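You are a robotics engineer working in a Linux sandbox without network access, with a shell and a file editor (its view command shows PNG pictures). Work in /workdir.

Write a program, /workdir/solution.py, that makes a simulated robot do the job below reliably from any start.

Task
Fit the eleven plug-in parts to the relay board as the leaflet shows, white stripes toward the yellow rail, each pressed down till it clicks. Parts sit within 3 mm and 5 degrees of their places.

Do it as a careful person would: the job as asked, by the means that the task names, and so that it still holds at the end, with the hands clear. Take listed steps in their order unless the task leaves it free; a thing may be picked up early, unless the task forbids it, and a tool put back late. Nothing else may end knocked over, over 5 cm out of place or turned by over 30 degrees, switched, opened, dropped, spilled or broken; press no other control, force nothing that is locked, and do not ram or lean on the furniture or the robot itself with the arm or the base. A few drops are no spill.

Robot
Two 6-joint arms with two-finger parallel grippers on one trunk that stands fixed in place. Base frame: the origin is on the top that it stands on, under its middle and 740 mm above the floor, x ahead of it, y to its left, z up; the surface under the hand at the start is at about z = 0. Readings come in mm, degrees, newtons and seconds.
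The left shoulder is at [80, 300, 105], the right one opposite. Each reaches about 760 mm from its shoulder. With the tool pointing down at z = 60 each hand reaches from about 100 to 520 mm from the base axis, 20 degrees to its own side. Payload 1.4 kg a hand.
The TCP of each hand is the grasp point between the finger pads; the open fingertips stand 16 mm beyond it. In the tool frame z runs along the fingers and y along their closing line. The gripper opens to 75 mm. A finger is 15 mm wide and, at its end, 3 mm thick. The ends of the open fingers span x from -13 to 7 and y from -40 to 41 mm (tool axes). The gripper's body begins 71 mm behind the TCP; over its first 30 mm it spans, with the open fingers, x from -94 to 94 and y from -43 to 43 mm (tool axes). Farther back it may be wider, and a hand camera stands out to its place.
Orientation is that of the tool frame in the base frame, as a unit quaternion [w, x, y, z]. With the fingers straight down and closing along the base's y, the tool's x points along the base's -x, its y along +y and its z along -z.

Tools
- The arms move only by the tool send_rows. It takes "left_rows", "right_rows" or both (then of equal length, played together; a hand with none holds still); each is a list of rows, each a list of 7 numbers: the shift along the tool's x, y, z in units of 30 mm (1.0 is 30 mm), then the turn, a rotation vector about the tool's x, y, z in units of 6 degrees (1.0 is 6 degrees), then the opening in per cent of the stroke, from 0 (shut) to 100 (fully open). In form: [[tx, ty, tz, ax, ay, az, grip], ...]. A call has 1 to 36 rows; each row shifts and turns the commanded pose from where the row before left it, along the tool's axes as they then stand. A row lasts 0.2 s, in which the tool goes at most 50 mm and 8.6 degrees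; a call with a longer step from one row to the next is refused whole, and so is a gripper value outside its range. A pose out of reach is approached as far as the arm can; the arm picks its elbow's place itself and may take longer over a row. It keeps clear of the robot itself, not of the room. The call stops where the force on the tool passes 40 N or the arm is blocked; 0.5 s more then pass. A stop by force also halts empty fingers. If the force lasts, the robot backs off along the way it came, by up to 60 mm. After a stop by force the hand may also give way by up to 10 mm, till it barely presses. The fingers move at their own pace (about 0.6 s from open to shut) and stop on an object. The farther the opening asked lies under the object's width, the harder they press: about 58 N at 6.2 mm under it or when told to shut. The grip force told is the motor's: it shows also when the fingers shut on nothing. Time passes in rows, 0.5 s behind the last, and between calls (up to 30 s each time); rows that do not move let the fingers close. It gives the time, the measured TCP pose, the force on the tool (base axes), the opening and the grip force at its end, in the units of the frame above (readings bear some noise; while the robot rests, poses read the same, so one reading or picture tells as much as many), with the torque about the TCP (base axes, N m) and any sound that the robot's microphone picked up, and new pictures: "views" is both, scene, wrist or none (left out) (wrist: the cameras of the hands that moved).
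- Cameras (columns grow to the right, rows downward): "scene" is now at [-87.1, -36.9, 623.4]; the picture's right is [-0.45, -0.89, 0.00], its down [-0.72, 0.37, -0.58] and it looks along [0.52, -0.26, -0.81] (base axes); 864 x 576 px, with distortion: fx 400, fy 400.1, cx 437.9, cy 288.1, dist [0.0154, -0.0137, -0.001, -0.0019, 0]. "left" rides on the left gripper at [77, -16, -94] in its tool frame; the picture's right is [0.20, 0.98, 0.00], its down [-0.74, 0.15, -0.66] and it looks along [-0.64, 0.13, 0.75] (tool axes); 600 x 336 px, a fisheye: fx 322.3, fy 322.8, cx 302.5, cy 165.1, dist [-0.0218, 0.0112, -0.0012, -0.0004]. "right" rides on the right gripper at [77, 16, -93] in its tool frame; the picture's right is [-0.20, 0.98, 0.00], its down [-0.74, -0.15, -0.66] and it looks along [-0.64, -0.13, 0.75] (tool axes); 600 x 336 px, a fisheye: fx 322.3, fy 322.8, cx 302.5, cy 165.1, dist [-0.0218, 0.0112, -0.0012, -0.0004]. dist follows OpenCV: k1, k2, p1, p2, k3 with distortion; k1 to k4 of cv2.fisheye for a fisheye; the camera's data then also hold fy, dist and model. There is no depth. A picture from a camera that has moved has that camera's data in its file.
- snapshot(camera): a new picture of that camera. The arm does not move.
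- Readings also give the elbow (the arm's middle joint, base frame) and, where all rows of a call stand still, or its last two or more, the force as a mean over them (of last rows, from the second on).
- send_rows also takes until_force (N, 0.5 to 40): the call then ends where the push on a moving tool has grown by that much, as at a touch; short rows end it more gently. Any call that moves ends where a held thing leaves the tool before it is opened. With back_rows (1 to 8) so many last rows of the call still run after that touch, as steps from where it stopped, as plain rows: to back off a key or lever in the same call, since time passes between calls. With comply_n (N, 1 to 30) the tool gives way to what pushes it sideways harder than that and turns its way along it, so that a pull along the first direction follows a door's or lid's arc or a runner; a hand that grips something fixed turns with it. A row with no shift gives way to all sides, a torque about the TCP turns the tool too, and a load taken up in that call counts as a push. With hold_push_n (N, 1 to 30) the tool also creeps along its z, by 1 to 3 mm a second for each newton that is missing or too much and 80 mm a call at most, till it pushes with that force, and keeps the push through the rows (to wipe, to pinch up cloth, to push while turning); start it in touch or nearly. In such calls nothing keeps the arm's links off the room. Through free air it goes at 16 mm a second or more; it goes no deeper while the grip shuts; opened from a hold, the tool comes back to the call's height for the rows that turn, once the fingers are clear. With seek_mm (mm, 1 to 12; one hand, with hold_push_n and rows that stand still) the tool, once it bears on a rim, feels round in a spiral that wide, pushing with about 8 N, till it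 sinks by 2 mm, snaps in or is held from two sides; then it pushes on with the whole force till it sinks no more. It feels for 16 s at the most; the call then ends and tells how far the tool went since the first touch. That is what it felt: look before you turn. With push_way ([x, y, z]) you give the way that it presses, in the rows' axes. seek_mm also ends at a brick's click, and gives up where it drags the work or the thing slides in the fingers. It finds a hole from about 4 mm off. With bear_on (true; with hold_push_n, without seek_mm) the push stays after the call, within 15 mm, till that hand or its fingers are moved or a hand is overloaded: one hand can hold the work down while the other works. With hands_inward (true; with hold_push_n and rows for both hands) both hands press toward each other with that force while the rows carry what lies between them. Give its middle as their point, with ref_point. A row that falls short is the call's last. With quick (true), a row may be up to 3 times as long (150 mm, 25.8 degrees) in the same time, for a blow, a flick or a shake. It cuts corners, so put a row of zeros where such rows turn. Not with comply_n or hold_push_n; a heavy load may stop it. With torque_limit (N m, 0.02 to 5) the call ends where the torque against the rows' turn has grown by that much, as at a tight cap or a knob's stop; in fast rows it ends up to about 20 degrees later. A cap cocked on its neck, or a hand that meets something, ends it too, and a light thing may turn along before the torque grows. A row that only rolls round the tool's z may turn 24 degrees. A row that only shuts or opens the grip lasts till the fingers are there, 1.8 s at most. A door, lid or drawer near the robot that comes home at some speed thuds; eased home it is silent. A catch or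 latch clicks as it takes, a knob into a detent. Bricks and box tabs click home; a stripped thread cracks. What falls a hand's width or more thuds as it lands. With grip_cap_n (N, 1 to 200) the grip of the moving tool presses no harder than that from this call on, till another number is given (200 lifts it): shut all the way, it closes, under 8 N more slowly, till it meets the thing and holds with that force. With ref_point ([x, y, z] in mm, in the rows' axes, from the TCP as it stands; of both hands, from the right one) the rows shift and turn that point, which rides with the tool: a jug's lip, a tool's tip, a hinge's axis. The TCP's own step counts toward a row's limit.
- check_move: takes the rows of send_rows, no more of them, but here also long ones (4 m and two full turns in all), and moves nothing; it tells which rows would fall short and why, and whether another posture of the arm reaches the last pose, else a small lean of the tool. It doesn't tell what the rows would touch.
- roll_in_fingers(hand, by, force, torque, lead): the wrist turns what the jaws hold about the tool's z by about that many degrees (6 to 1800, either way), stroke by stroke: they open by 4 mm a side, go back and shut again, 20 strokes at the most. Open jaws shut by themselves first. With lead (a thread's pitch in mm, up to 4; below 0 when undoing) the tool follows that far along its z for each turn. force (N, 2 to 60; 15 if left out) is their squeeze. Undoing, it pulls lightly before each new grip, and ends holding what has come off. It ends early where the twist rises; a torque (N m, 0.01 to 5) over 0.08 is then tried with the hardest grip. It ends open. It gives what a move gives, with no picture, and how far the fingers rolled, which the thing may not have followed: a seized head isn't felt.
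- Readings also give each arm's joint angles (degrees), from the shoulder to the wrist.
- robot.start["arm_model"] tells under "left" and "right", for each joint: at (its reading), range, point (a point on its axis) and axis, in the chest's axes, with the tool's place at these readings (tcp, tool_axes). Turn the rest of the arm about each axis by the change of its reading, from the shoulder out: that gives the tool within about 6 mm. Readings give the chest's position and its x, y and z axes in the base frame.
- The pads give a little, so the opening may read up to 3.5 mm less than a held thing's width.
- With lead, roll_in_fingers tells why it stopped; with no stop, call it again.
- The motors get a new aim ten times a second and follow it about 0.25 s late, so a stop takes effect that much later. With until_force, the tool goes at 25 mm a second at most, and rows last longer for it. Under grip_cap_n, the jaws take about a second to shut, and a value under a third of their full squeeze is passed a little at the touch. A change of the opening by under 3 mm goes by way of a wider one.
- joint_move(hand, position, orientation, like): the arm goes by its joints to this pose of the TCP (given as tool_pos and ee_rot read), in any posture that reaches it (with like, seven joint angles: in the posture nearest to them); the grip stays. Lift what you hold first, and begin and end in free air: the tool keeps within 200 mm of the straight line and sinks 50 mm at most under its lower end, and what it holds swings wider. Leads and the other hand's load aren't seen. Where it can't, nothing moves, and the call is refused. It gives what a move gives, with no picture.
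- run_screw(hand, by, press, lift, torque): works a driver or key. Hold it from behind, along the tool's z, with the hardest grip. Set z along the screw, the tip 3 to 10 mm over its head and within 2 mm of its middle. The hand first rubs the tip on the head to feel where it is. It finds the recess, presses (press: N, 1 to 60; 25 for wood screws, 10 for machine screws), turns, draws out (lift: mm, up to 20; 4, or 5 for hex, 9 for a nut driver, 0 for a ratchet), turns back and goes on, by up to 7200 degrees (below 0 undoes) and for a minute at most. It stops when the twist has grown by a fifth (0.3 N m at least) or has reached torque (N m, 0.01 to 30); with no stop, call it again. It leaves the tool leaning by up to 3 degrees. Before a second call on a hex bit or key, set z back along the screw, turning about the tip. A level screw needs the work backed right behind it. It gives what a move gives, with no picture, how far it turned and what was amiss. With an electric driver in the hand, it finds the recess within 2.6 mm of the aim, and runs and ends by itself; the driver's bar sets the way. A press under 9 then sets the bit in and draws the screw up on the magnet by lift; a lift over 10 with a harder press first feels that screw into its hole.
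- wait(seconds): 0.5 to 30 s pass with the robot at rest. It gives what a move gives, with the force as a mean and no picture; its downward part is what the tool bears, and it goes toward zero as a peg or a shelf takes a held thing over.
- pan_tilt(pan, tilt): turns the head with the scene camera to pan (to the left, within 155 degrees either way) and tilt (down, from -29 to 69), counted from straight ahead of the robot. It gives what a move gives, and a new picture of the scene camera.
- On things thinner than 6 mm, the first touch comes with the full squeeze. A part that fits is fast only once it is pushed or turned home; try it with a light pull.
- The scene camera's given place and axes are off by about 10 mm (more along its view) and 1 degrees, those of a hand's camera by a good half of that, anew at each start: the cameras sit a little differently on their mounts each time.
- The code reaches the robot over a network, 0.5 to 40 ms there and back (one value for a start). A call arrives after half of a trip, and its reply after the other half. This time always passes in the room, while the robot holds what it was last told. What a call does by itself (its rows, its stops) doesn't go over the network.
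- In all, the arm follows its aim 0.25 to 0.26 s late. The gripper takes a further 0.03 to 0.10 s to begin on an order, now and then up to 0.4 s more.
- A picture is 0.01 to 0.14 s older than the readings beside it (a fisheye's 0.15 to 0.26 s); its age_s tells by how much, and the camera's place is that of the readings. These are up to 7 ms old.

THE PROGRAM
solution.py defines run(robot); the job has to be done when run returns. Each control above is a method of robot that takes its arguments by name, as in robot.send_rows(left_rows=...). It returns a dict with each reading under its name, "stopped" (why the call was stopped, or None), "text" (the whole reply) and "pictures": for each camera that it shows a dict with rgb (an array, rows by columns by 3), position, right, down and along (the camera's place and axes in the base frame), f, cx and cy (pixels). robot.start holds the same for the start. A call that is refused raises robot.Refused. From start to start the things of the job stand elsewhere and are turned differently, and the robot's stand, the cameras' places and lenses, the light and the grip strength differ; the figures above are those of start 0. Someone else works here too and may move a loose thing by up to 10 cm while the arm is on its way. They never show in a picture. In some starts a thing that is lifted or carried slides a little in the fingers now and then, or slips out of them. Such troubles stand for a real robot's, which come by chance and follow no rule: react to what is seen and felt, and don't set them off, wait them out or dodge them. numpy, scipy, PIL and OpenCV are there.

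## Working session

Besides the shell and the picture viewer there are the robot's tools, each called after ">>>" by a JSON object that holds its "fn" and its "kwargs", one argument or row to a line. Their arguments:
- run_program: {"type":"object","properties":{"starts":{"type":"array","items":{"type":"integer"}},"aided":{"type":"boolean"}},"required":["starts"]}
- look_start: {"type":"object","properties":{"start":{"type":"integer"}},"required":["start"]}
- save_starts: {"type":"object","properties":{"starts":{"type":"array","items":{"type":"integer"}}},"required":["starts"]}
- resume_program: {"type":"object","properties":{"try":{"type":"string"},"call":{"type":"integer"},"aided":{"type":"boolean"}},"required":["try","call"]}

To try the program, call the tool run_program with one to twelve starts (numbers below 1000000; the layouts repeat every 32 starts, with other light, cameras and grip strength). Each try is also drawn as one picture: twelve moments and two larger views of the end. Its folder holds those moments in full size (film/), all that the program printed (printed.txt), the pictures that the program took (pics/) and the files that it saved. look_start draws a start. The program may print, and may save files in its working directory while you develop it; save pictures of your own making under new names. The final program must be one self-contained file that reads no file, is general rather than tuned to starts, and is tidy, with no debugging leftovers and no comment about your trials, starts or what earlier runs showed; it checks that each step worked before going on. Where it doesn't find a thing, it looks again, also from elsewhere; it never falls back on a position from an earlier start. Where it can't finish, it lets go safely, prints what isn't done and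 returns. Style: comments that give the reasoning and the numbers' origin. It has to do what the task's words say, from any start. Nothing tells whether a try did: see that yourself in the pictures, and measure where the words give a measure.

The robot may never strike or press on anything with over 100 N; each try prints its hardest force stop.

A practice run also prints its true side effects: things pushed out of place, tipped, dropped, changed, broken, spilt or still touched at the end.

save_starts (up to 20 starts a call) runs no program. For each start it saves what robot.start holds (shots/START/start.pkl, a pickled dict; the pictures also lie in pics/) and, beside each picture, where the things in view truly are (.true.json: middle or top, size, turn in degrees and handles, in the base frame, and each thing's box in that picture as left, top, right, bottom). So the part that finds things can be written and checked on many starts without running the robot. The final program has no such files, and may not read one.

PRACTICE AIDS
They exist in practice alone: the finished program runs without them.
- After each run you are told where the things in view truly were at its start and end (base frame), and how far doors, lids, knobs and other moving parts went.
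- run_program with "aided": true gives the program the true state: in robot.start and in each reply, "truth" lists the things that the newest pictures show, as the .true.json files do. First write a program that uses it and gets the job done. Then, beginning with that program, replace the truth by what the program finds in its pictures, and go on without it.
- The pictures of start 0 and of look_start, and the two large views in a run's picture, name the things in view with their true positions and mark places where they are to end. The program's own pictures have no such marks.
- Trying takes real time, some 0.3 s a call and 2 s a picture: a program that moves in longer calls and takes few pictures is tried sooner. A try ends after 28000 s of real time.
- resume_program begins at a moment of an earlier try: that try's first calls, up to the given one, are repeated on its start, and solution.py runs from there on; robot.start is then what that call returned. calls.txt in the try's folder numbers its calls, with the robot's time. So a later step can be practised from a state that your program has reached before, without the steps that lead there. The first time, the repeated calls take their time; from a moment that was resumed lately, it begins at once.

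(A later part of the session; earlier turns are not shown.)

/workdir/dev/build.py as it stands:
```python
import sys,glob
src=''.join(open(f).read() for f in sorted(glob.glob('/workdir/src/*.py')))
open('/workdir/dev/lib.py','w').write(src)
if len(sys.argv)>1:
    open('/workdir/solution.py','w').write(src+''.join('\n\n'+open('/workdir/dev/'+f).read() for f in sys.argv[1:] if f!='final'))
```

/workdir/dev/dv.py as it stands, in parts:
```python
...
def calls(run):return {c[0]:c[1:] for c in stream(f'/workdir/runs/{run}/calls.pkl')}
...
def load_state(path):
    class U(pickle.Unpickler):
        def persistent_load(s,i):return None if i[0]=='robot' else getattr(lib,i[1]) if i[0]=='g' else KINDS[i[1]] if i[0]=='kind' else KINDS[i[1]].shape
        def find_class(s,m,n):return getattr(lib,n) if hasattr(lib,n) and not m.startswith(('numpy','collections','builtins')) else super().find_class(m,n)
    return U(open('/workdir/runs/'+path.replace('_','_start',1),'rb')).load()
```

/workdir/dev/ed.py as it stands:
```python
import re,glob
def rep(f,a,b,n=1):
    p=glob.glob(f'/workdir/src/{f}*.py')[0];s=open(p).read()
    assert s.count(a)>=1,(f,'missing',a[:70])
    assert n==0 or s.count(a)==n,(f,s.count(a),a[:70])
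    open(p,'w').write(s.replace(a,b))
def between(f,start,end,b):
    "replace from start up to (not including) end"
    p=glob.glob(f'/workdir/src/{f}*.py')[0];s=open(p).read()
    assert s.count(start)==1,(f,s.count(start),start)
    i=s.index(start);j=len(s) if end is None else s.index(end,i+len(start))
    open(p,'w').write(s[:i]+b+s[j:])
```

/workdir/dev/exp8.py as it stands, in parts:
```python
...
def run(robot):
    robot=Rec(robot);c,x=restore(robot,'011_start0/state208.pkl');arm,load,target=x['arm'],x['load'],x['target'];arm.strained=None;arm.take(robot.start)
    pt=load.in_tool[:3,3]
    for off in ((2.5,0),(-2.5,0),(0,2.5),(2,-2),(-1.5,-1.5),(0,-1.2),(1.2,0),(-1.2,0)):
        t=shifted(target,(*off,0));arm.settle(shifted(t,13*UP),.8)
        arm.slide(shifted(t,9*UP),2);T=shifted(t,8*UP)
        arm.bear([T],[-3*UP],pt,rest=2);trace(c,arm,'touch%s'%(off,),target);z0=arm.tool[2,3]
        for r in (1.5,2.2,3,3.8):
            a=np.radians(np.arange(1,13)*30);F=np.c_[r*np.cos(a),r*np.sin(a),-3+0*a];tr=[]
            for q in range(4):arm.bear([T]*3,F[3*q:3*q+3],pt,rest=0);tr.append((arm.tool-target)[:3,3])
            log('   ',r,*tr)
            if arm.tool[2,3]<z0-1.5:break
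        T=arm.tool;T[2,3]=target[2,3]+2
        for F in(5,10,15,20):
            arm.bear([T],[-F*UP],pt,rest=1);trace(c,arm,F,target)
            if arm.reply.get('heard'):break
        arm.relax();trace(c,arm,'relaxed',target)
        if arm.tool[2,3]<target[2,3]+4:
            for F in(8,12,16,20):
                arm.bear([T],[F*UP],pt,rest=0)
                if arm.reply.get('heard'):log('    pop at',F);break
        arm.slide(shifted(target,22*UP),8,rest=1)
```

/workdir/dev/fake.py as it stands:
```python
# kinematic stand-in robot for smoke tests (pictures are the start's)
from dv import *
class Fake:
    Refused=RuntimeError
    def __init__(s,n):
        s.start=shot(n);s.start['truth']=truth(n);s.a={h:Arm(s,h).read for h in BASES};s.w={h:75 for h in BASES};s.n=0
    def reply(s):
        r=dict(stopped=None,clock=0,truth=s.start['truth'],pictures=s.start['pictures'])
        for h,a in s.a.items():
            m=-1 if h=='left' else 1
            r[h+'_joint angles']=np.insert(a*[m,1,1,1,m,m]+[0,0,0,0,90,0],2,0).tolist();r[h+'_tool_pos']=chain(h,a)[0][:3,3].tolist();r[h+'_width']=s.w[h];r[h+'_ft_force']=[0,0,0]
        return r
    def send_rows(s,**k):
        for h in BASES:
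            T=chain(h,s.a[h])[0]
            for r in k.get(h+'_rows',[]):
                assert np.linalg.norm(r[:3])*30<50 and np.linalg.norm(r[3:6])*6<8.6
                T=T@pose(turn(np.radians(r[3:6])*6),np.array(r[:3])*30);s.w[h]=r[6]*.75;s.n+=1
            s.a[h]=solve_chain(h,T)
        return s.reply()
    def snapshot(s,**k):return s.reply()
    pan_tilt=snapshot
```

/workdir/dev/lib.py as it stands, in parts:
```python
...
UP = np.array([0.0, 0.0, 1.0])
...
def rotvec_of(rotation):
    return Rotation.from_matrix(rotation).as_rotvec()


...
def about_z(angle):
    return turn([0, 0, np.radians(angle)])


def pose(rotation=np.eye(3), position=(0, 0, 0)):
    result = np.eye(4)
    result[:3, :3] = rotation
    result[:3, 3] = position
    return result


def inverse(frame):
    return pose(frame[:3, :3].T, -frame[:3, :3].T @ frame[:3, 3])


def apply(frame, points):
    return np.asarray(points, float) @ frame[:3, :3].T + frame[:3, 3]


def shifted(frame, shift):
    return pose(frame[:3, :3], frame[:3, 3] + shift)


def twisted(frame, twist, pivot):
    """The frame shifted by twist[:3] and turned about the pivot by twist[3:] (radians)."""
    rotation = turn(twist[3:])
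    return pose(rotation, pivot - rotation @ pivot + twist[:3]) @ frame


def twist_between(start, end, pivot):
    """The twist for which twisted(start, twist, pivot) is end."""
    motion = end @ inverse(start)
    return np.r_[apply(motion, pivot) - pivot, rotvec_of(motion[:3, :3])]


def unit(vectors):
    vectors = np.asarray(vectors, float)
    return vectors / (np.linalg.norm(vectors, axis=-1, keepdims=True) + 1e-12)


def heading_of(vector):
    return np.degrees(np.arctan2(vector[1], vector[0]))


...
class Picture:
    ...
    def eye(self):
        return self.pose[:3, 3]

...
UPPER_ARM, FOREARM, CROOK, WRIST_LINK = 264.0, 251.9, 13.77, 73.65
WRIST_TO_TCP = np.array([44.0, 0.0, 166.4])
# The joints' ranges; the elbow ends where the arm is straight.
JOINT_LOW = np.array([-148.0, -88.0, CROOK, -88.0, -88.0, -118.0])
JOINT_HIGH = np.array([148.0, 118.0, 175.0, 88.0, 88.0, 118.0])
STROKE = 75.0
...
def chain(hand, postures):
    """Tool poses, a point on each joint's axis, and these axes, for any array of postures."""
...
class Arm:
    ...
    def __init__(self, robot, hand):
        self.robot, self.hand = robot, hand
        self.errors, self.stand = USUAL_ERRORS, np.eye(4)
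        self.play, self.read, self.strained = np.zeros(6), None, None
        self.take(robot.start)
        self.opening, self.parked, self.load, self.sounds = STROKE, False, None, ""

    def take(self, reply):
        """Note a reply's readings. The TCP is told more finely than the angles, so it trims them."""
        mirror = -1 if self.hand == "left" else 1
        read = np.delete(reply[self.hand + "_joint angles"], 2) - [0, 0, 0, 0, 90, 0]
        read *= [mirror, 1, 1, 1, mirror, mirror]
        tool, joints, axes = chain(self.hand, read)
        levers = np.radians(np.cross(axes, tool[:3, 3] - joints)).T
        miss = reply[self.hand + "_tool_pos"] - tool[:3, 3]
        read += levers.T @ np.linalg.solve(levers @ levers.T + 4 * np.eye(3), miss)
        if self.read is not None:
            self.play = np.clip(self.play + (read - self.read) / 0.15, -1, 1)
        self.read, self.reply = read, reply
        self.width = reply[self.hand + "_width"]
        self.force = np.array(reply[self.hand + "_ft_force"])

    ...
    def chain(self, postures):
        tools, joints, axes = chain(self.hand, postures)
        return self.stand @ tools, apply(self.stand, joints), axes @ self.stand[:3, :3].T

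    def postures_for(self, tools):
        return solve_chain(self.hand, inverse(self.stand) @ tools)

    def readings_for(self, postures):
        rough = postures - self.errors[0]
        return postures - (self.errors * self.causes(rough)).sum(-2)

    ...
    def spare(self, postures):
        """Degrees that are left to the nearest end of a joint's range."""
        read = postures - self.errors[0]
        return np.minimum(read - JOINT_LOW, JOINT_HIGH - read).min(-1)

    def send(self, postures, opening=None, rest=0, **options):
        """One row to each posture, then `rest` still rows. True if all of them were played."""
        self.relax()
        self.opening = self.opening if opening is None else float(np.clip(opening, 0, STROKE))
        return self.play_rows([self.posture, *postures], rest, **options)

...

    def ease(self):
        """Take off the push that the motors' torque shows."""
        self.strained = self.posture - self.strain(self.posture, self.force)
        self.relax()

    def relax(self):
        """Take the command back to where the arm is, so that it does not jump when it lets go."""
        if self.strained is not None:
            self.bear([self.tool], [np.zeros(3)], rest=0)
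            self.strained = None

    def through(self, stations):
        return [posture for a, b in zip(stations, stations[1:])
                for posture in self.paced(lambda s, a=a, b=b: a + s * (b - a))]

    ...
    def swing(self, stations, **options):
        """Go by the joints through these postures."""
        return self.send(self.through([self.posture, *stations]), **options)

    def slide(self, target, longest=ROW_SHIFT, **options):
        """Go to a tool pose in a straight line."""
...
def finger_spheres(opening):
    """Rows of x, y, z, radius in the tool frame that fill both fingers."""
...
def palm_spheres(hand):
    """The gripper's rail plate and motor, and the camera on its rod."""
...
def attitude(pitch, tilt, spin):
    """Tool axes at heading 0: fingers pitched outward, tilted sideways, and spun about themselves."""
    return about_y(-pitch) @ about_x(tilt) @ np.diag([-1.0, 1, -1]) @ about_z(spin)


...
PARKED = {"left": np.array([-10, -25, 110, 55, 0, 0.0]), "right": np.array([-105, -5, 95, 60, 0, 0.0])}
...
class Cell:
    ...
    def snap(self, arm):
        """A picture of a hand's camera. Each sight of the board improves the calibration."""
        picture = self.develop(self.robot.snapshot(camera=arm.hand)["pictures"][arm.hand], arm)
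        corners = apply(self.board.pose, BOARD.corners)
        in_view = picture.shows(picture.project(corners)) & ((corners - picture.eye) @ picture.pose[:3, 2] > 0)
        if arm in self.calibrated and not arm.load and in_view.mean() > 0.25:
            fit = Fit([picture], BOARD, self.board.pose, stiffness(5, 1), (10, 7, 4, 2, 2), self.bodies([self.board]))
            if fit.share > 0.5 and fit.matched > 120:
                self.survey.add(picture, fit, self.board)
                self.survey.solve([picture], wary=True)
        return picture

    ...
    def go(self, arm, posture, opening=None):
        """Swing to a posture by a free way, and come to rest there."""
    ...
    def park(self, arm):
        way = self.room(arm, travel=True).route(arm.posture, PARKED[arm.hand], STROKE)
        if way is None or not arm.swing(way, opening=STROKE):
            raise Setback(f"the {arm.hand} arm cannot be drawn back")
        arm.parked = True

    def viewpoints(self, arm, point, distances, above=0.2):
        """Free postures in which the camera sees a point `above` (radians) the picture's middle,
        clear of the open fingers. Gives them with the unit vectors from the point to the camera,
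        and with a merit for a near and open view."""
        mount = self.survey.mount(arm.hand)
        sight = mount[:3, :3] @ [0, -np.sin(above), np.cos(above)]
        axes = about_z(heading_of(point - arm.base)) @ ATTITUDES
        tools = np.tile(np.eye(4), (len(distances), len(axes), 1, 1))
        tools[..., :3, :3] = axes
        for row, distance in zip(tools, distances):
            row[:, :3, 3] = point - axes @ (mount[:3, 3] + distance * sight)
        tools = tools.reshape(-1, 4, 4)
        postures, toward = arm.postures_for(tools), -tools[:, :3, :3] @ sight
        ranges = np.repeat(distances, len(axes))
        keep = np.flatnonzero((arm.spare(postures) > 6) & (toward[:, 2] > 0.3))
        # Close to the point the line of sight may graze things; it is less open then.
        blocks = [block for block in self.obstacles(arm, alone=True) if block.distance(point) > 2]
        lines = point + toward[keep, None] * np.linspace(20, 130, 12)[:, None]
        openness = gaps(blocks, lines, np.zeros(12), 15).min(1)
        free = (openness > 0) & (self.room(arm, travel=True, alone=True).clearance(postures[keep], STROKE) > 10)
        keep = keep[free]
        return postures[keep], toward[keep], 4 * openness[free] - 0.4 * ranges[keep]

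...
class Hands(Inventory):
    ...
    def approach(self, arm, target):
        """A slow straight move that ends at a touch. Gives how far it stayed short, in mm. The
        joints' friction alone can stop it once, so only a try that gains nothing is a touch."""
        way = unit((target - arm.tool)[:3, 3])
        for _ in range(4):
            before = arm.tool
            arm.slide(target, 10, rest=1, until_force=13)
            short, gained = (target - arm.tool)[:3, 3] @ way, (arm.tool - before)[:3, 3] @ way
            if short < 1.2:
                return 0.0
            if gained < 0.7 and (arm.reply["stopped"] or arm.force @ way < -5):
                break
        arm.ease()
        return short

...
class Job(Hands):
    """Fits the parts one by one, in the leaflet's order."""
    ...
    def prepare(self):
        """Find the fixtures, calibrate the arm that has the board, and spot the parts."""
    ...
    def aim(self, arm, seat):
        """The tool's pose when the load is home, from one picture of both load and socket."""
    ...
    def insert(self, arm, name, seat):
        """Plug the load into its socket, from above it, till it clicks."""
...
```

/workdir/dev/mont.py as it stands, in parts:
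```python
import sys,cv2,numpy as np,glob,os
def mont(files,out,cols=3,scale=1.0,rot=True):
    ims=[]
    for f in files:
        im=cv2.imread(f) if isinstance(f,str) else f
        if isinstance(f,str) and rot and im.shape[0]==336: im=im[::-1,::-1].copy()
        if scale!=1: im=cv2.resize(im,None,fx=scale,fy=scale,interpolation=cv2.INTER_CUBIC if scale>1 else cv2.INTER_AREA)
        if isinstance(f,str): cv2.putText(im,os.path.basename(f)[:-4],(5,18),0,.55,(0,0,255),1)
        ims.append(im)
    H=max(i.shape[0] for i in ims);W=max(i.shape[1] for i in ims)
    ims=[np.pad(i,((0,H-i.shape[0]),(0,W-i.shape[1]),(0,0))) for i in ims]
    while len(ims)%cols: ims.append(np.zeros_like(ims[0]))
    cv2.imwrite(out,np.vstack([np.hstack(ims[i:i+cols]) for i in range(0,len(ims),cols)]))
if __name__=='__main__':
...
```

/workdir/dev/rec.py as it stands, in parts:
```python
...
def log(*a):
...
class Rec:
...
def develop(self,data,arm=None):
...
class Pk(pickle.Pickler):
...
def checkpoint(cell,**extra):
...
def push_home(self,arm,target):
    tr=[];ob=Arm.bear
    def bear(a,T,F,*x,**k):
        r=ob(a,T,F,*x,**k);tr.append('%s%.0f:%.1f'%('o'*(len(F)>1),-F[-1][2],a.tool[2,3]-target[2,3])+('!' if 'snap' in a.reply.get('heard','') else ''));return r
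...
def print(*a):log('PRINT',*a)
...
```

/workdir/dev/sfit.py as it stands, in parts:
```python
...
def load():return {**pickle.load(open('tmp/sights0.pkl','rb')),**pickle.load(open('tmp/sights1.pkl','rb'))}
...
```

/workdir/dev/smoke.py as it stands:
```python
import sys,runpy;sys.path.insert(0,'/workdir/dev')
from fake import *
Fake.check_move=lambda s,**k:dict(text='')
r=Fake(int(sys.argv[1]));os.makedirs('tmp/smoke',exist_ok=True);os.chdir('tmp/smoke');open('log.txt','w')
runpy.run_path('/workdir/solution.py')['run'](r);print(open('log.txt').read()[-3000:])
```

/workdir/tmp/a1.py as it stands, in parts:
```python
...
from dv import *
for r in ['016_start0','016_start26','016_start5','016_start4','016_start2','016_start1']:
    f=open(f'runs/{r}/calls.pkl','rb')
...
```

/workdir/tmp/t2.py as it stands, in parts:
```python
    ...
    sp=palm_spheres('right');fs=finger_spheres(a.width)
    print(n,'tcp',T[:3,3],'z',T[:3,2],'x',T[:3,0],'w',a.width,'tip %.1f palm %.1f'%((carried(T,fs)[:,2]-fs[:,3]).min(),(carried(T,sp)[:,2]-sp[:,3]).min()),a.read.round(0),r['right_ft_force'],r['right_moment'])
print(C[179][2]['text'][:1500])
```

```bash
cd /workdir; export OMP_NUM_THREADS=1 OPENBLAS_NUM_THREADS=1; sed -n '/== F1/,/== K1/p' runs/016_start4/log.txt | cut -c1-210; cat > tmp/a5.py <<'EOF'
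import sys; sys.path.insert(0,'dev')
from dv import *
for run in ['016_start26','016_start4']:
  out=[];ref={}
  for no in range(1,175):
    if not os.path.exists(f'runs/{run}/p/{no}.pkl'):break
    d=pickle.load(open(f'runs/{run}/p/{no}.pkl','rb'))
    if d['camera']=='scene':continue
    T=chain(d['camera'],d['read'])[0];M=inverse(T)@d['told'];ref.setdefault(d['camera'],M)
    tw=twist_between(ref[d['camera']],M,M[:3,3]);out.append('%d:%.1f/%.1f'%(no,np.linalg.norm(tw[:3]),57.3*np.linalg.norm(tw[3:])))
  print(run,*out)
EOF
python3 tmp/a5.py
```

```text
== F1 call 121 pic 45 t 245 cpu 50
inspect 47 red [293.8   2.5  12. ] -> red fuse [291.2  10.9   4.8] yaw -90 tilt 88 | true red fuse [292.0, 24.0, 5.0] 90.0 88
  recheck 48 [ 0.5 -0.2  0.3 -0.1 -0.1  0.2] 0.93/0.85/942 red fuse [291.6  10.6   5.1] yaw -89 tilt 88 | true red fuse [292.0, 24.0, 5.0] 90.0 88
  picked 131 right  width 29.1 of 30.0 [ 0.  2. 12.] [ 0.   1.  -0.3]
  load 49 True [ 0.2  0.1  0.5 -0.3 -0.7 -0.1] 0.94/0.75/868 0.94/0.72/863
  load 50 True [-0.2  0.   0.  -0.   0.9 -0. ] 0.88/0.66/796 0.88/0.67/796
  approach 138 short 4.6 [5.2 1.3 6.7]
  recheck 51 [-0.   0.5  0.4  0.3  0.1 -0.4] 0.93/0.82/937 red fuse [ 235.  -473.5    4.5] yaw 120 tilt 87 | true red fuse [235.0, -458.0, 5.0] -60.0 88
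  set down 141
  recheck 52 [ 0.9  0.5  0.7 -0.1  0.2  0.1] 0.92/0.84/916 red fuse [ 235.9 -473.     5.1] yaw 120 tilt 87 | true red fuse [235.0, -458.0, 5.0] -60.0 88
  approach 147 short 4.5 [ 8.6  4.3 19.4]
 X 148 52 pick the fingers met something 4 mm early 0.92/0.84/916
PRINT setback at F1: the fingers met something 4 mm early
inspect 54 red [ 235.7 -468.     4.6] -> red fuse [ 235.3 -472.7    4.1] yaw -60 tilt 88 | true red fuse [235.0, -458.0, 5.0] -60.0 88
  recheck 55 [ 0.1 -0.6  0.7 -0.   0.2  0.3] 0.93/0.83/920 red fuse [ 235.4 -473.3    4.8] yaw -60 tilt 88 | true red fuse [235.0, -458.0, 5.0] -60.0 88
  approach 158 short 6.3 [11.6  5.4 25.8]
 X 159 55 pick the fingers met something 6 mm early 0.93/0.83/920
PRINT setback at F1: the fingers met something 6 mm early
inspect 57 red [ 236.  -467.2    4.2] -> red fuse [ 235.1 -472.8    4.2] yaw 120 tilt 88 | true red fuse [235.0, -458.0, 5.0] -60.0 88
  recheck 58 [-1.4 -0.2  1.2  0.2 -0.4 -0.1] 0.89/0.73/888 red fuse [ 233.6 -473.     5.4] yaw 120 tilt 88 | true red fuse [235.0, -458.0, 5.0] -60.0 88
  picked 169 right  width 28.1 of 30.0 [ 0.  2. 18.] [0.  1.  0.3]
  load 59 True [-0.5  0.4 -1.  -0.2 -2.   0.2] 0.89/0.57/793 0.89/0.57/793
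  load 60 True [ 0.2  0.  -0.1 -0.1 -0.5 -0. ] 0.89/0.57/783 0.89/0.57/786
  approach 178 short 4.9 [-0.4 -0.1  7.7]
  recheck 61 [ 0.2  0.4  1.4  0.2 -0.4  0.3] 0.90/0.70/886 red fuse [ 319.  -415.5    5.5] yaw 121 tilt 88 | true red fuse [319.0, -401.0, 5.0] -59.0 88
  set down 181
  recheck 62 [ 1.1 -0.3  0.2 -0.1  0.2  0.4] 0.92/0.83/906 red fuse [ 320.1 -415.7    5.7] yaw 122 tilt 88 | true red fuse [319.0, -401.0, 5.0] -59.0 88
  approach 187 short 5.0 [ 3.1 20.6 29.5]
 X 188 62 pick the fingers met something 5 mm early 0.92/0.83/906
PRINT setback at F1: the fingers met something 5 mm early
inspect 64 red [ 319.7 -410.     5.6] -> red fuse [ 319.5 -415.9    4.2] yaw 121 tilt 87 | true red fuse [319.0, -401.0, 5.0] -59.0 88
  recheck 65 [ 0.2 -0.   0.8  0.   0.2  0.7] 0.91/0.83/912 red fuse [ 319.7 -415.9    5. ] yaw 122 tilt 87 | true red fuse [319.0, -401.0, 5.0] -59.0 88
  approach 198 short 4.8 [ 0.7 31.2 35.1]
 X 199 65 pick the fingers met something 5 mm early 0.91/0.83/912
PRINT setback at F1: the fingers met something 5 mm early
inspect 67 red [ 320.2 -410.4    4.3] -> red fuse [ 319.1 -415.7    5. ] yaw 121 tilt 88 | true red fuse [319.0, -401.0, 5.0] -59.0 88
  recheck 68 [-0.   0.8  1.   1.1 -0.3  0.5] 0.88/0.72/855 red fuse [ 319.2 -414.8    5.9] yaw 122 tilt 89 | true red fuse [319.0, -401.0, 5.0] -59.0 88
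  picked 209 right  width 28.0 of 30.0 [ 0.  2. 18.] [0.  1.  0.3]
  load 69 True [ 0.3  0.4  0.   0.1 -0.9 -0.1] 0.90/0.56/789 0.90/0.56/790
  load 70 True [ 0.2  0.1 -0.1  0.1 -0.6 -0.1] 0.89/0.57/785 0.89/0.57/786
  approach 216 short 6.3 [-4.4 -7.6 11.4]
  recheck 71 [ 1.1  1.6  1.   0.3 -0.4  2.7] 0.89/0.67/868 red fuse [ 225.5 -482.3    5.1] yaw 123 tilt 88 | true red fuse [226.0, -468.0, 5.0] -57.0 88
  set down 219
  recheck 72 [-0.2 -1.8  0.6 -0.   0.  -0.1] 0.90/0.84/900 red fuse [ 225.3 -484.1    5.7] yaw 123 tilt 88 | true red fuse [226.0, -468.0, 5.0] -57.0 88
  picked 226 right  width 29.2 of 30.0 [-0.  -1.  19.5] [ 0.   0.7 -0.7]
  load 73 True [-0.7  0.3  0.9  0.3  0.8 -0.4] 0.91/0.70/822 0.91/0.71/823
  load 74 True [-0.1 -0.1  0.2 -0.  -0.5  0. ] 0.91/0.95/891 0.89/0.80/858
  load 75 True [ 0.1  0.  -0.1  0.1 -0.9  0.2] 0.91/0.90/887 0.92/0.64/847
  push 241 red fuse True 3:4.5 o3:4.4 7:1.1 12:-2.5! end [-5.4  0.2 -2.7  0.   1.2  0.1] F [1.6 2.2 9.3] z [ 0.5  0.5 -0.7]
== F2 call 244 pic 75 t 464 cpu 89
inspect 77 yellow [ 421.1 -476.7   12. ] -> yellow fuse [ 430.3 -478.8    4.1] yaw -35 tilt 89 | true yellow fu [430.0, -465.0, 5.0] -35.0 88
  recheck 78 [-0.9 -1.1  0.4 -0.1  0.1  0.2] 0.93/0.77/915 yellow fuse [ 429.4 -479.8    4.5] yaw -34 tilt 89 | true yellow fu [430.0, -465.0, 5.0] -35.0 88
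  approach 254 short 7.3 [ 7.7  1.7 23.3]
 X 255 78 pick the fingers met something 7 mm early 0.93/0.77/915
PRINT setback at F2: the fingers met something 7 mm early
inspect 80 yellow [ 431.  -473.3    4.3] -> yellow fuse [ 429.4 -479.4    3.8] yaw 145 tilt 88 | true yellow fu [430.0, -465.0, 5.0] -35.0 88
  recheck 81 [ 0.5 -0.5  1.  -0.1  0.2  0.1] 0.87/0.80/872 yellow fuse [ 429.9 -479.9    4.9] yaw 145 tilt 88 | true yellow fu [430.0, -465.0, 5.0] -35.0 88
  picked 269 right  width 29.1 of 30.0 [ 0.   0.  20.2] [ 0.   0.8 -0.6]
  load 82 True [ 0.6  0.3  0.3  0.2 -1.1 -0.4] 0.91/0.80/852 0.89/0.79/852
  load 83 True [ 0.1  0.2 -0.   0.2 -0.6 -0.3] 0.93/0.74/865 0.91/0.66/817
  load 84 True [-0.   0.1 -0.1  0.  -0.4  0.1] 0.93/0.88/888 0.93/0.88/890
  push 281 yellow fuse True 3:6.3 o3:4.9 7:1.8 12:-2.7! end [-4.9  0.7 -3.  -0.1  1.5  0.3] F [-0.7  0.  11.6] z [ 0.6  0.6 -0.6]
== K1 call 284 pic 84 t 537 cpu 100
016_start26 2:0.0/0.0 3:0.0/0.0 7:1.0/0.1 8:0.6/0.1 9:0.9/0.1 10:0.7/0.1 11:0.8/0.1 12:1.0/0.1 13:0.6/0.1 17:0.7/0.1 21:0.7/0.1 22:0.6/0.1 23:1.3/0.1 24:1.7/0.1 25:0.2/0.1 26:0.2/0.1 27:1.7/0.1 28:1.1/0.1 29:0.5/0.0 30:0.6/0.0 31:0.7/0.1 35:0.7/0.1 36:1.5/0.1 37:0.8/0.0 38:0.4/0.0 39:0.9/0.1 40:0.7/0.1 41:0.9/0.1 42:0.6/0.1 43:0.8/0.1 44:0.4/0.1 45:0.3/0.1 46:1.0/0.1 47:0.4/0.0 48:0.5/0.0 49:0.5/0.1 50:0.4/0.1 51:0.6/0.1 52:0.8/0.1 53:0.2/0.1 54:0.2/0.1 55:1.0/0.1 56:0.9/0.1 57:0.3/0.1 58:0.2/0.1 59:0.4/0.1 60:0.2/0.1 64:0.8/0.1 65:0.1/0.1 66:0.3/0.1 67:0.2/0.1 68:0.8/0.0 69:0.9/0.1 70:0.2/0.1 74:0.8/0.1 75:0.7/0.0 76:0.4/0.1 77:0.5/0.1 81:0.9/0.1 82:1.0/0.1 83:0.4/0.1 84:1.2/0.1 85:0.9/0.0 86:0.2/0.1 87:0.2/0.2 88:1.1/0.1 89:1.2/0.1 90:0.9/0.1 91:0.5/0.1 92:0.7/0.1 93:0.7/0.0 94:0.5/0.1 95:0.4/0.1 96:0.3/0.1 97:0.7/0.1 98:0.5/0.1 99:0.2/0.1 100:0.4/0.1 101:0.2/0.1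 102:0.3/0.1 103:0.4/0.1 104:0.4/0.1 105:0.3/0.0 106:0.5/0.1 107:1.4/0.1 108:1.0/0.1 109:0.6/0.1 110:1.1/0.0 111:0.9/0.1 112:0.9/0.0 113:0.7/0.0 114:0.2/0.1 115:0.3/0.1 116:0.6/0.0 117:1.2/0.1 118:1.6/0.1 119:0.5/0.1 120:0.5/0.1 121:1.3/0.1 122:1.5/0.1 123:0.9/0.1 124:2.4/0.1 125:0.3/0.0 126:0.6/0.0 127:0.6/0.1 128:0.5/0.1 129:1.5/0.1 130:1.0/0.0 131:0.6/0.1 132:0.8/0.1 133:0.7/0.0 134:1.1/0.0 135:0.6/0.1 136:0.8/0.0 137:0.5/0.1 138:0.8/0.1 139:0.5/0.1 140:0.2/0.0 144:0.6/0.1 145:0.5/0.1 146:0.7/0.0 147:0.2/0.1 148:0.3/0.1 149:1.6/0.1 150:1.2/0.1 151:0.9/0.0 152:1.2/0.1 153:0.6/0.1 154:1.0/0.1 155:0.3/0.1 156:0.9/0.1 157:0.8/0.1 158:0.2/0.1 159:0.7/0.1 160:0.4/0.0 161:0.5/0.1 162:0.8/0.0 163:0.5/0.1 164:0.8/0.1 168:0.8/0.1 169:0.5/0.1 170:0.6/0.1 171:0.5/0.1 172:0.5/0.1 173:0.5/0.0
016_start4 2:0.0/0.0 3:0.0/0.0 7:0.8/0.1 8:0.8/0.1 9:0.7/0.1 10:1.2/0.1 11:1.0/0.2 12:1.0/0.1 13:0.9/0.1 17:0.9/0.2 21:0.9/0.1 22:0.6/0.1 23:0.6/0.2 24:0.7/0.1 25:0.8/0.1 26:0.5/0.1 27:0.4/0.1 28:0.8/0.1 29:0.9/0.1 30:0.4/0.1 31:0.5/0.1 32:0.2/0.1 33:0.3/0.1 34:0.9/0.1 35:0.4/0.1 36:0.9/0.1 37:0.9/0.0 38:0.4/0.1 39:0.4/0.1 40:0.3/0.1 41:0.4/0.0 42:0.8/0.2 43:0.8/0.1 44:0.7/0.1 45:0.4/0.1 46:0.6/0.1 47:0.6/0.1 48:0.3/0.1 49:0.3/0.1 50:0.9/0.2 51:1.0/0.2 52:0.9/0.2 53:1.0/0.1 54:1.2/0.1 55:1.0/0.2 56:1.2/0.2 57:1.6/0.2 58:0.4/0.0 59:0.1/0.1 60:0.4/0.1 61:0.4/0.1 62:1.4/0.2 63:0.8/0.2 64:1.1/0.1 65:1.1/0.2 66:1.0/0.2 67:1.0/0.1 68:0.2/0.1 69:0.4/0.1 70:0.4/0.1 71:0.6/0.1 72:1.1/0.2 73:1.1/0.2 74:0.5/0.1 75:0.6/0.1 76:0.6/0.1 77:0.5/0.1 78:0.9/0.2 79:1.0/0.1 80:1.1/0.1 81:0.9/0.1 82:0.7/0.2 83:0.8/0.1 84:0.5/0.1 85:0.6/0.1 86:1.1/0.2 87:0.8/0.1 88:0.3/0.1 89:0.4/0.1 90:0.2/0.1 91:0.3/0.1 92:0.4/0.1 93:0.6/0.1 94:0.5/0.1 95:0.9/0.1 96:0.8/0.1 97:1.0/0.1 98:0.7/0.1 99:1.3/0.1 100:2.3/0.0 101:2.1/0.1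 102:2.0/0.1 103:1.1/0.1 104:0.3/0.1 105:1.5/0.1 106:2.2/0.1 107:1.6/0.1 108:1.0/0.2 109:1.0/0.2 110:0.4/0.1 111:0.5/0.1 115:0.4/0.1 116:0.3/0.1 117:0.6/0.1 118:0.8/0.1 119:0.9/0.2 120:0.6/0.1 121:0.8/0.1 122:0.4/0.1 123:1.3/0.1 127:1.2/0.2 128:0.9/0.1 129:0.4/0.2 130:1.1/0.2 131:1.5/0.2 132:1.0/0.1 133:0.2/0.2 134:1.1/0.1 135:1.0/0.1 136:0.4/0.1 137:0.4/0.1 138:0.5/0.2 139:0.7/0.1 140:0.7/0.1 141:1.3/0.1 142:0.2/0.1 143:0.9/0.1 144:1.4/0.1 145:1.1/0.2 146:0.9/0.1 147:0.4/0.1 148:1.1/0.2 149:0.5/0.1 150:0.7/0.1 151:0.9/0.1 152:1.0/0.2 153:0.8/0.2 154:0.8/0.2 155:1.1/0.1 156:1.0/0.2 157:0.2/0.0 158:0.6/0.2 159:0.5/0.2 160:1.4/0.1 161:1.4/0.2 162:0.7/0.1 163:0.4/0.1 164:0.3/0.1 165:0.4/0.0 166:0.8/0.2 167:0.7/0.1 168:0.4/0.1 169:0.4/0.1 170:1.3/0.2 171:1.1/0.1 172:0.5/0.2 173:0.8/0.2
```

```bash
cd /workdir; export OMP_NUM_THREADS=1 OPENBLAS_NUM_THREADS=1; SC=0.7 python3 dev/see.py 016_4:52,55,62,65,72,78 016_5:60,64 016_2:122 && cat > tmp/a6.py <<'EOF'
import sys; sys.path.insert(0,'dev')
from dv import *
for run,st,ns in [('016_start4','state244',[145,146,156,157,185,186,196,197,223,224,225]),('016_start4','state284',[252,253,267]),('016_start5','state297',[216,217,229,230])]:
    fs=sorted(glob.glob(f'runs/{run}/state*.pkl'),key=lambda f:int(f.split('state')[1][:-4]))
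    f=[f for f in fs if int(f.split('state')[1][:-4])>ns[-1]][0]
    c,_=load_state(run.replace('start','')+'/'+os.path.basename(f));C=calls(run);a=c.arms['right']
    for n in ns:
        r=C[n][2]
        if 'right_width' not in r: continue
        a.take(r);T=a.tool;fs_=finger_spheres(a.width);low=(apply(T,fs_[:,:3])[:,2]-fs_[:,3]);p=palm_spheres('right');lp=apply(T,p[:,:3])[:,2]-p[:,3]
        print(run,n,T[:3,3],'z',T[:3,2],'x',T[:3,0],'w',a.width,'low',low.min().round(1),fs_[low.argmin()],'palm',lp.min().round(1),p[lp.argmin()],a.force,r['right_moment'])
EOF
python3 tmp/a6.py | cut -c1-260
```

```text
016_start4 145 [ 222.84 -476.34   22.77] z [ 0.58  0.34 -0.74] x [0.64 0.37 0.68] w 45.9 low 7.1 [-5.15 24.4  14.5   1.45] palm 14.2 [-84.  35. -79.  10.] [ 0.1 -0.2  6.2] [-0.19, 0.69, 0.1]
016_start4 146 [ 222.46 -477.2    22.14] z [ 0.58  0.34 -0.74] x [0.64 0.36 0.67] w 45.9 low 6.4 [-5.15 24.4  14.5   1.45] palm 13.6 [-84.  35. -79.  10.] [-0.2  0.5  9. ] [-0.33, 1.13, 0.18]
016_start4 156 [ 223.4  -477.38   24.19] z [ 0.6   0.34 -0.73] x [0.63 0.36 0.69] w 46.0 low 8.6 [ -5.15 -24.45  14.5    1.45] palm 14.1 [-84. -35. -79.  10.] [-0.3  0.6  6.5] [-0.23, 0.73, 0.05]
016_start4 157 [ 222.91 -478.25   23.57] z [ 0.6   0.33 -0.73] x [0.63 0.36 0.68] w 45.8 low 7.9 [ -5.15 -24.35  14.5    1.45] palm 13.6 [-84. -35. -79.  10.] [ 0.3  0.3 11.4] [-0.35, 1.23, 0.16]
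016_start4 185 [ 307.41 -418.86   23.35] z [ 0.58  0.35 -0.73] x [0.63 0.38 0.68] w 45.7 low 7.7 [ -5.15 -24.3   14.5    1.45] palm 14.1 [-84. -35. -79.  10.] [-3.6  2.5  9. ] [-0.77, 0.74, -0.44]
016_start4 186 [ 307.25 -419.     23.48] z [ 0.58  0.35 -0.73] x [0.62 0.38 0.68] w 45.7 low 7.9 [ -5.15 -24.3   14.5    1.45] palm 13.7 [-84. -35. -79.  10.] [-3.5  5.4 12.6] [-0.98, 1.06, -0.47]
016_start4 196 [ 307.39 -418.24   23.48] z [ 0.57  0.36 -0.74] x [0.63 0.38 0.68] w 45.8 low 7.6 [-5.15 24.35 14.5   1.45] palm 14.6 [-84.  35. -79.  10.] [-4.6  0.9 10. ] [-0.88, 0.85, -0.6]
016_start4 197 [ 307.36 -418.15   23.09] z [ 0.57  0.36 -0.74] x [0.63 0.38 0.68] w 45.4 low 7.2 [-5.15 24.15 14.5   1.45] palm 14.2 [-84.  35. -79.  10.] [-7.2  6.2 17.2] [-1.57, 1.41, -1.01]
016_start4 223 [ 212.45 -490.1    18.94] z [ 0.57  0.37 -0.73] x [0.61 0.4  0.68] w 45.9 low 3.2 [ -5.15 -24.4   14.5    1.45] palm 9.6 [-84. -35. -79.  10.] [0.3 0.2 0.6] [0.03, 0.05, 0.04]
016_start4 224 [ 212.09 -488.24   18.15] z [ 0.57  0.37 -0.73] x [0.61 0.4  0.68] w 45.9 low 2.5 [ -5.15 -24.4   14.5    1.45] palm 8.7 [-84. -35. -79.  10.] [ 0.2 -0.2  0.3] [0.01, 0.02, 0.01]
016_start4 225 [ 212.25 -487.28   17.96] z [ 0.57  0.37 -0.73] x [0.61 0.4  0.68] w 29.2 low 2.4 [-5.15 16.05 14.5   1.45] palm 8.3 [-84.  35. -79.  10.] [ 0.7 -1.1  0.6] [0.01, -0.01, 0.04]
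016_start4 252 [ 423.3  -489.59   25.21] z [ 0.39  0.57 -0.72] x [0.4  0.6  0.69] w 45.8 low 9.6 [ -5.15 -24.35  14.5    1.45] palm 14.2 [-84. -35. -79.  10.] [ 1.2 -3.4  4.9] [-0.43, 0.38, 0.13]
016_start4 253 [ 423.67 -489.91   24.69] z [ 0.4   0.57 -0.72] x [0.4  0.6  0.69] w 45.8 low 9.0 [ -5.15 -24.35  14.5    1.45] palm 13.1 [-84. -35. -79.  10.] [-1.2 -0.6  8.1] [-0.55, 0.67, 0.1]
016_start4 267 [ 423.1  -486.84   19.57] z [ 0.31  0.44 -0.84] x [0.47 0.69 0.54] w 46.0 low 3.0 [ -5.15 -24.45  14.5    1.45] palm 30.0 [-84. -35. -79.  10.] [ 0.9 -0.9 -0.4] [0.03, 0.03, -0.02]
016_start5 216 [ 242.45 -535.98   29.28] z [ 0.7  -0.13 -0.7 ] x [ 0.69 -0.13  0.71] w 42.9 low 14.0 [-5.15 22.9  14.5   1.45] palm 14.8 [-84.  35. -79.  10.] [-0.9  0.2  0.5] [0.07, 0.1, -0.01]
016_start5 217 [ 241.5  -536.25   30.66] z [ 0.71 -0.13 -0.69] x [ 0.68 -0.13  0.72] w 42.9 low 15.4 [-5.15 22.9  14.5   1.45] palm 14.6 [-84.  35. -79.  10.] [0.  0.3 1.8] [0.04, 0.09, -0.01]
016_start5 229 [ 240.46 -535.43   30.04] z [ 0.7  -0.12 -0.7 ] x [ 0.69 -0.12  0.72] w 43.1 low 14.7 [-5.15 23.   14.5   1.45] palm 15.1 [-84.  35. -79.  10.] [-0.5 -0.2 -0.3] [0.04, 0.05, 0.03]
016_start5 230 [ 240.53 -535.48   30.03] z [ 0.7  -0.12 -0.7 ] x [ 0.69 -0.12  0.72] w 43.1 low 14.8 [-5.15 23.   14.5   1.45] palm 15.1 [-84.  35. -79.  10.] [0.  0.8 0.5] [0.03, 0.03, 0.05]
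```

```bash
cd /workdir; ls runs/016_start4/film runs/016_start4 | head -40; python3 -c "
from PIL import Image
import glob
fs=sorted(glob.glob('runs/016_start4/film/*.png'));print([Image.open(f).size for f in fs])
im=Image.open('runs/016_start4/film.png');print(im.size)"
```

```text
runs/016_start4:
calls.pkl
calls.txt
film
film.png
log.txt
notes.pkl
p
pics
printed.txt
solution.py
state121.pkl
state244.pkl
state25.pkl
state284.pkl
state316.pkl
state345.pkl
state393.pkl
state426.pkl
state478.pkl
state589.pkl
state77.pkl

runs/016_start4/film:
00_0s.png
01_42s.png
02_70s.png
03_129s.png
04_227s.png
05_360s.png
06_509s.png
07_719s.png
08_800s.png
09_887s.png
10_1042s.png
11_1252s.png
[(640, 400), (640, 400), (640, 400), (640, 400), (640, 400), (640, 400), (640, 400), (640, 400), (640, 400), (640, 400), (640, 400), (640, 400)]
(1280, 1000)
```

View /workdir/runs/016_start4/film.png

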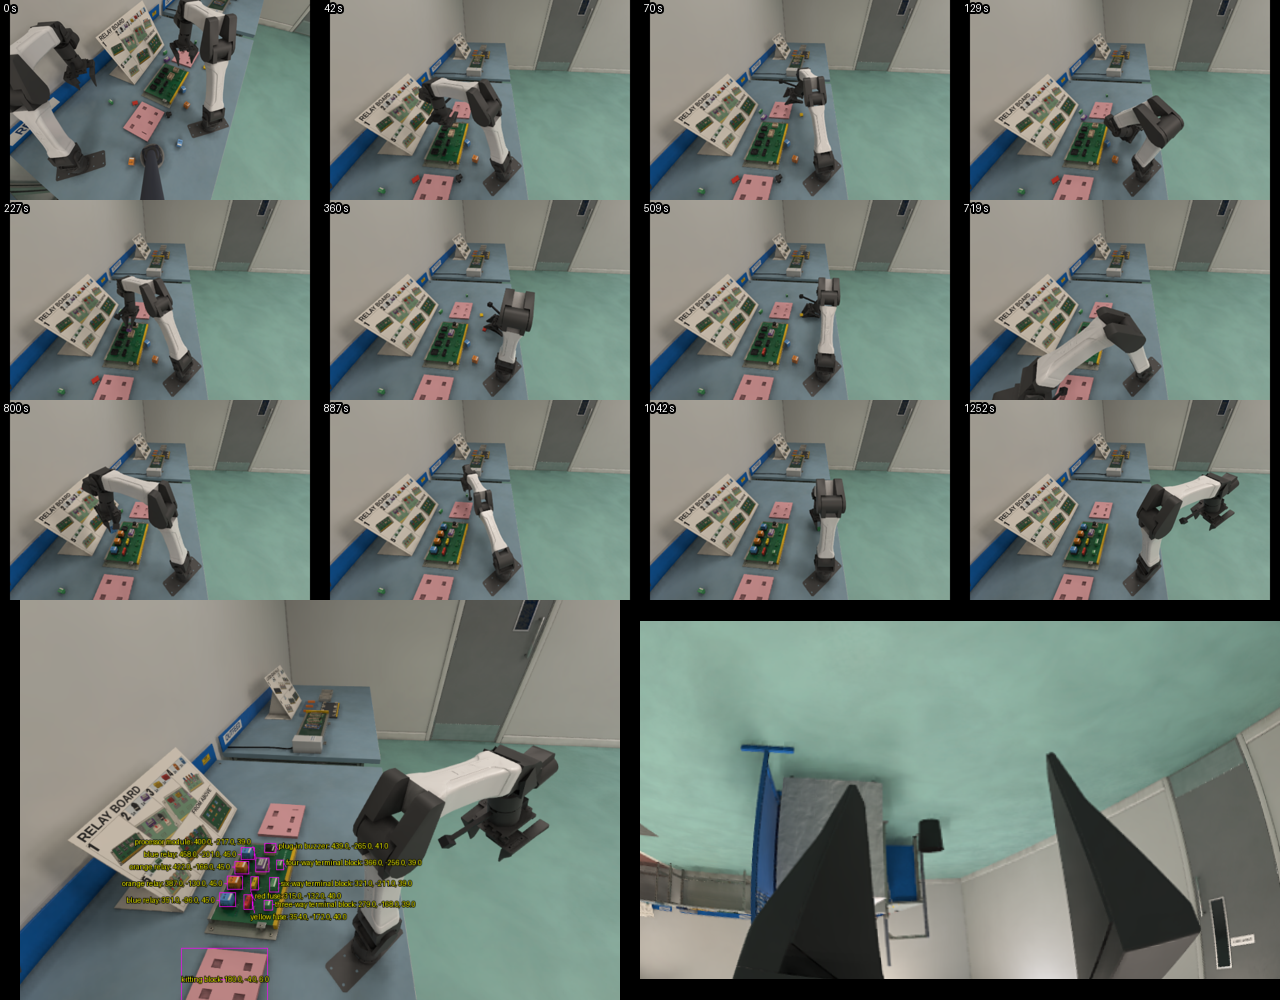

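```bash
cd /workdir; export OMP_NUM_THREADS=1 OPENBLAS_NUM_THREADS=1; cat > tmp/e2.py <<'EOF'
import sys; sys.path.insert(0,'dev')
from ed import *
rep('40','''# The joints' ranges; the elbow ends where the arm is straight.
JOINT_LOW = np.array([-148.0, -88.0, CROOK, -88.0, -88.0, -118.0])''','''# The joints' ranges. The elbow keeps 15 degrees (4.5 mm of reach) from straight, where the
# force reckoned from the motors runs wild and would stop the arm.
JOINT_LOW = np.array([-148.0, -88.0, CROOK + 15, -88.0, -88.0, -118.0])''')
rep('40','''        self.take(robot.start)
''','''        self.take(robot.start)
        # The rows move the commanded pose, which the soft arm only follows.
        self.aim = self.reading
''')
rep('40','''        self.read, self.reply = read, reply
''','''        self.read, self.reading, self.reply = read, chain(self.hand, read)[0], reply
''')
between('40','    def send(self, postures','    def bear(','''    def send(self, postures, opening=None, rest=0, anew=False, **options):
        """One row to each posture, then `rest` still rows. True if all of them were played. The
        command keeps its lead over the arm, unless it starts `anew` from where the arm is."""
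        if self.strained is not None:
            self.relax()
        self.opening = self.opening if opening is None else float(np.clip(opening, 0, STROKE))
        return self.play_rows([self.posture, *postures], rest, anew, **options)

    def play_rows(self, postures, rest, anew=False, **options):
        tools = list(chain(self.hand, self.readings_for(np.array(postures)))[0])
        if anew:
            lead = twist_between(tools[0], self.aim, tools[0][:3, 3])
            count = int(max(np.linalg.norm(lead[:3]) / self.ROW_SHIFT,
                            np.degrees(np.linalg.norm(lead[3:])) / self.ROW_TURN)) + 1
            tools[:0] = [twisted(tools[0], share * lead, tools[0][:3, 3])
                         for share in np.arange(count, 0, -1) / count]
        steps = [inverse(before) @ after for before, after in zip(tools, tools[1:])] + [np.eye(4)] * rest
        for first in range(0, len(steps), 36):
            rows = [[*step[:3, 3] / 30, *np.degrees(rotvec_of(step[:3, :3])) / 6, 100 * self.opening / STROKE]
                    for step in steps[first:first + 36]]
            self.take(self.robot.send_rows(**{self.hand + "_rows": np.array(rows).tolist()}, **options))
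            self.sounds += " " + self.reply.get("heard", "")
            self.aim = functools.reduce(np.matmul, steps[first:first + 36], self.aim)
            if self.reply["stopped"] or any("out of reach" in key for key in self.reply):
                self.aim = self.reading
                return False
        return True

''')
between('40','    def ease(self)','    def through(','''    def relax(self):
        """Take the command back to where the arm is, so that it presses no more."""
        self.strained = None
        self.play_rows([self.posture], 0, anew=True)

''')
rep('40','''        return self.send(self.through([self.posture, *stations]), **options)
''','''        arrived = self.send(self.through([self.posture, *stations]), anew=True, **options)
        # On average the arm ends at its command, which shows where that truly is.
        pivot = self.aim[:3, 3]
        self.aim = twisted(self.aim, 0.25 * twist_between(self.aim, self.reading, pivot), pivot)
        return arrived

    def come_to_rest(self):
        """A hand's picture is up to 0.26 s older than the readings, and a long swing sways on."""
        for _ in range(4):
            before = self.reading
            self.take(self.robot.wait(seconds=0.5))
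            if np.linalg.norm((self.reading - before)[:3, 3]) < 3:
                break
''')
rep('78','arm.ease()','arm.relax()')
rep('60','''        picture = self.develop(self.robot.snapshot(''','''        arm.come_to_rest()
        picture = self.develop(self.robot.snapshot(''')
rep('60','''keep = np.flatnonzero((arm.spare(postures) > 6) &''','''keep = np.flatnonzero((arm.spare(postures) > 7) &''')
EOF
python3 tmp/e2.py
cat > dev/exp10.py <<'EOF'
def probe(robot,a,hand,paths,out):
    for P in paths:
        tools=chain(hand,P)[0];rows=[]
        for b,c in zip([a.aim,*tools[1:]],tools[1:]):
            s=inverse(b)@c;rows.append([*s[:3,3]/30,*np.degrees(rotvec_of(s[:3,:3]))/6,100])
        try:r=robot.r.check_move(**{hand+'_rows':np.array(rows).tolist()})
        except Exception as e:r=dict(text='REFUSED '+str(e))
        out.append((hand,P,r['text'],{h:x.read for h,x in ARMS.items()}))
ARMS={}
def run(robot):
    robot=Rec(robot);c=Job(robot);ARMS.update(c.arms);rng=np.random.default_rng(0)
    tr=robot.start['truth'];lf=[t for t in tr if t['name']=='leaflet'][0]['centre']
    mode={642:'touch',597:'body',591:'other'}[int(round(lf[0]))]
    try:
      c.prepare();R,L=c.arms['right'],c.arms['left']
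      if mode=='touch':
        checkpoint(c);out=[]
        c.parts=[];place=np.array([330,-440,0.]);hd=heading_of(place-R.base)
        for spin,pitch,tilt,w in [(0,0,0,46),(0,30,0,46),(0,45,0,46),(0,45,0,75),(0,45,0,25),(0,45,0,0),(0,55,0,46),(0,65,0,46),(0,75,0,46),(0,75,0,0),(0,37,0,46),
                (90,45,0,46),(90,60,0,46),(90,75,0,46),(90,75,0,0),(90,75,0,75),(-90,60,0,46),(-90,75,0,46),(45,45,0,46),(45,60,0,46),(-45,45,0,46),(-45,60,0,46),(45,75,0,20),(-45,75,0,20),(22,50,0,20),(-22,50,0,20),(115,60,0,20),(-115,60,0,20),(0,-35,0,20),(0,-45,0,20)]:
            T=pose(about_z(hd)@attitude(pitch,tilt,spin),place+(pitch<0)*unit(R.base-place)*60);sp=np.vstack([finger_spheres(w),palm_spheres('right')])
            low=(apply(T,sp[:,:3])[:,2]-sp[:,3]).min();T=shifted(T,-low*UP)
            if R.spare(R.postures_for(T))<2 or R.spare(R.postures_for(shifted(T,60*UP)))<2:log('skip',spin,pitch);continue
            try:c.go(R,R.postures_for(shifted(T,70*UP)),w)
            except Setback as e:log('nogo',spin,pitch,e);continue
            R.slide(shifted(T,35*UP),rest=1)
            short=c.approach(R,shifted(T,-20*UP));C=[x for x in stream_calls()][-2]
            R.come_to_rest();t=R.tool;lows=apply(t,sp[:,:3])[:,2]-sp[:,3]
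            log('touch',spin,pitch,w,'low %.1f'%lows.min(),sp[lows.argmin()],'h %.1f'%t[2,3],'down in tool',(-t[2,:3]*100),'F',C[3]['right_ft_force'],C[3]['right_moment'])
            out.append((w,t,C[3]['right_ft_force'],C[3]['right_moment']))
            R.slide(shifted(T,70*UP),rest=1)
        pickle.dump(out,open('touch.pkl','wb'))
      elif mode=='body':
        out=[]
        for a,hand in ((R,'right'),(L,'left')):
            m=1 if hand=='right' else -1
            c.go(a,np.array([0,-10,80,50,0,0.]),75);paths=[]
            while len(paths)<(500 if hand=='right' else 150):
                p=rng.uniform([-148,-88,30,-88,-88,-118],[148,90,175,88,88,118]);T,J,_=chain(hand,p)
                pts=np.vstack([J[2:],T[None,:3,3],apply(T,[[88,0,-107]])])
                if T[2,3]<10 or T[2,2]>-.2 or pts[:,2].min()<10:continue
                if np.linalg.norm(pts[:,:2]-[-20,0],axis=1).min()>170 and (p[1]>-45 or rng.random()<.8):continue
                paths.append(np.linspace(a.read,p,36))
            probe(robot,a,hand,paths,out);c.park(a)
        pickle.dump(out,open('probe.pkl','wb'))
      else:
        out=[]
        c.go(R,np.array([20,0,80,60,0,0.]),75)
        for lp in (PARKED['left'],[40,-25,110,55,0,0],[95,-25,110,55,0,0]):
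            L.swing([np.array(lp,float)],rest=2);paths=[]
            while len(paths)<170:
                p=rng.uniform([30,0,30,-20,-60,-118],[110,80,120,88,60,118]);T,J,_=chain('right',p)
                if not(10<T[2,3]<200) or T[2,2]>-.3 or T[1,3]<120:continue
                paths.append(np.linspace(R.read,p,36))
            probe(robot,R,'right',paths,out)
        pickle.dump(out,open('probe.pkl','wb'))
    except Exception:log(traceback.format_exc());builtins.print('CRASH')
def stream_calls():
    f=open('calls.pkl','rb')
    while True:
        try:yield pickle.load(f)
        except EOFError:return
EOF
sed -i 's/    pan_tilt=snapshot/    pan_tilt=wait=snapshot/' dev/fake.py
python3 dev/build.py rec.py exp10.py; for s in 4 5 1; do rm -rf tmp/smoke; timeout 150 python3 dev/smoke.py $s 2>&1 | tail -4 | cut -c1-200; done
```

```text
                                                                                                                                              ~~~~^^^^^^^^^^^^^^^^
KeyError: 'right_moment'


look round 6 blu(249,-535) blu(366,240) ora(523,148) red(424,193) pur(566,-490) bla(197,21) ora(195,191) gre(487,-370) gre(475,-26) 2 1
calibrated right 0 pic 17 [0. 0. 0. 0. 0. 0.] [ 9.5 -8.8 -2.   0.3  0.5 -0.1] [0. 0. 0. 0. 0. 0.]
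look round 20 blu(249,-535) blu(366,240) ora(523,148) red(424,193) pur(566,-490) bla(197,21) ora(195,191) gre(487,-370) gre(475,-26) 2 1

look round 6 ora(393,270) blu(309,-33) bla(495,40) red(198,15) gre(247,-565) pur(308,-367) ora(557,33) gre(502,200) gre(452,-360) ora(592,35) 2 1
calibrated right 0 pic 17 [0. 0. 0. 0. 0. 0.] [ 0.9 -0.  -1.1 -0.1 -0.3 -0.1] [0. 0. 0. 0. 0. 0.]
look round 20 ora(393,270) blu(309,-33) bla(495,40) red(198,15) gre(247,-565) pur(308,-367) ora(557,33) gre(502,200) gre(452,-360) ora(592,35) 2 1
```

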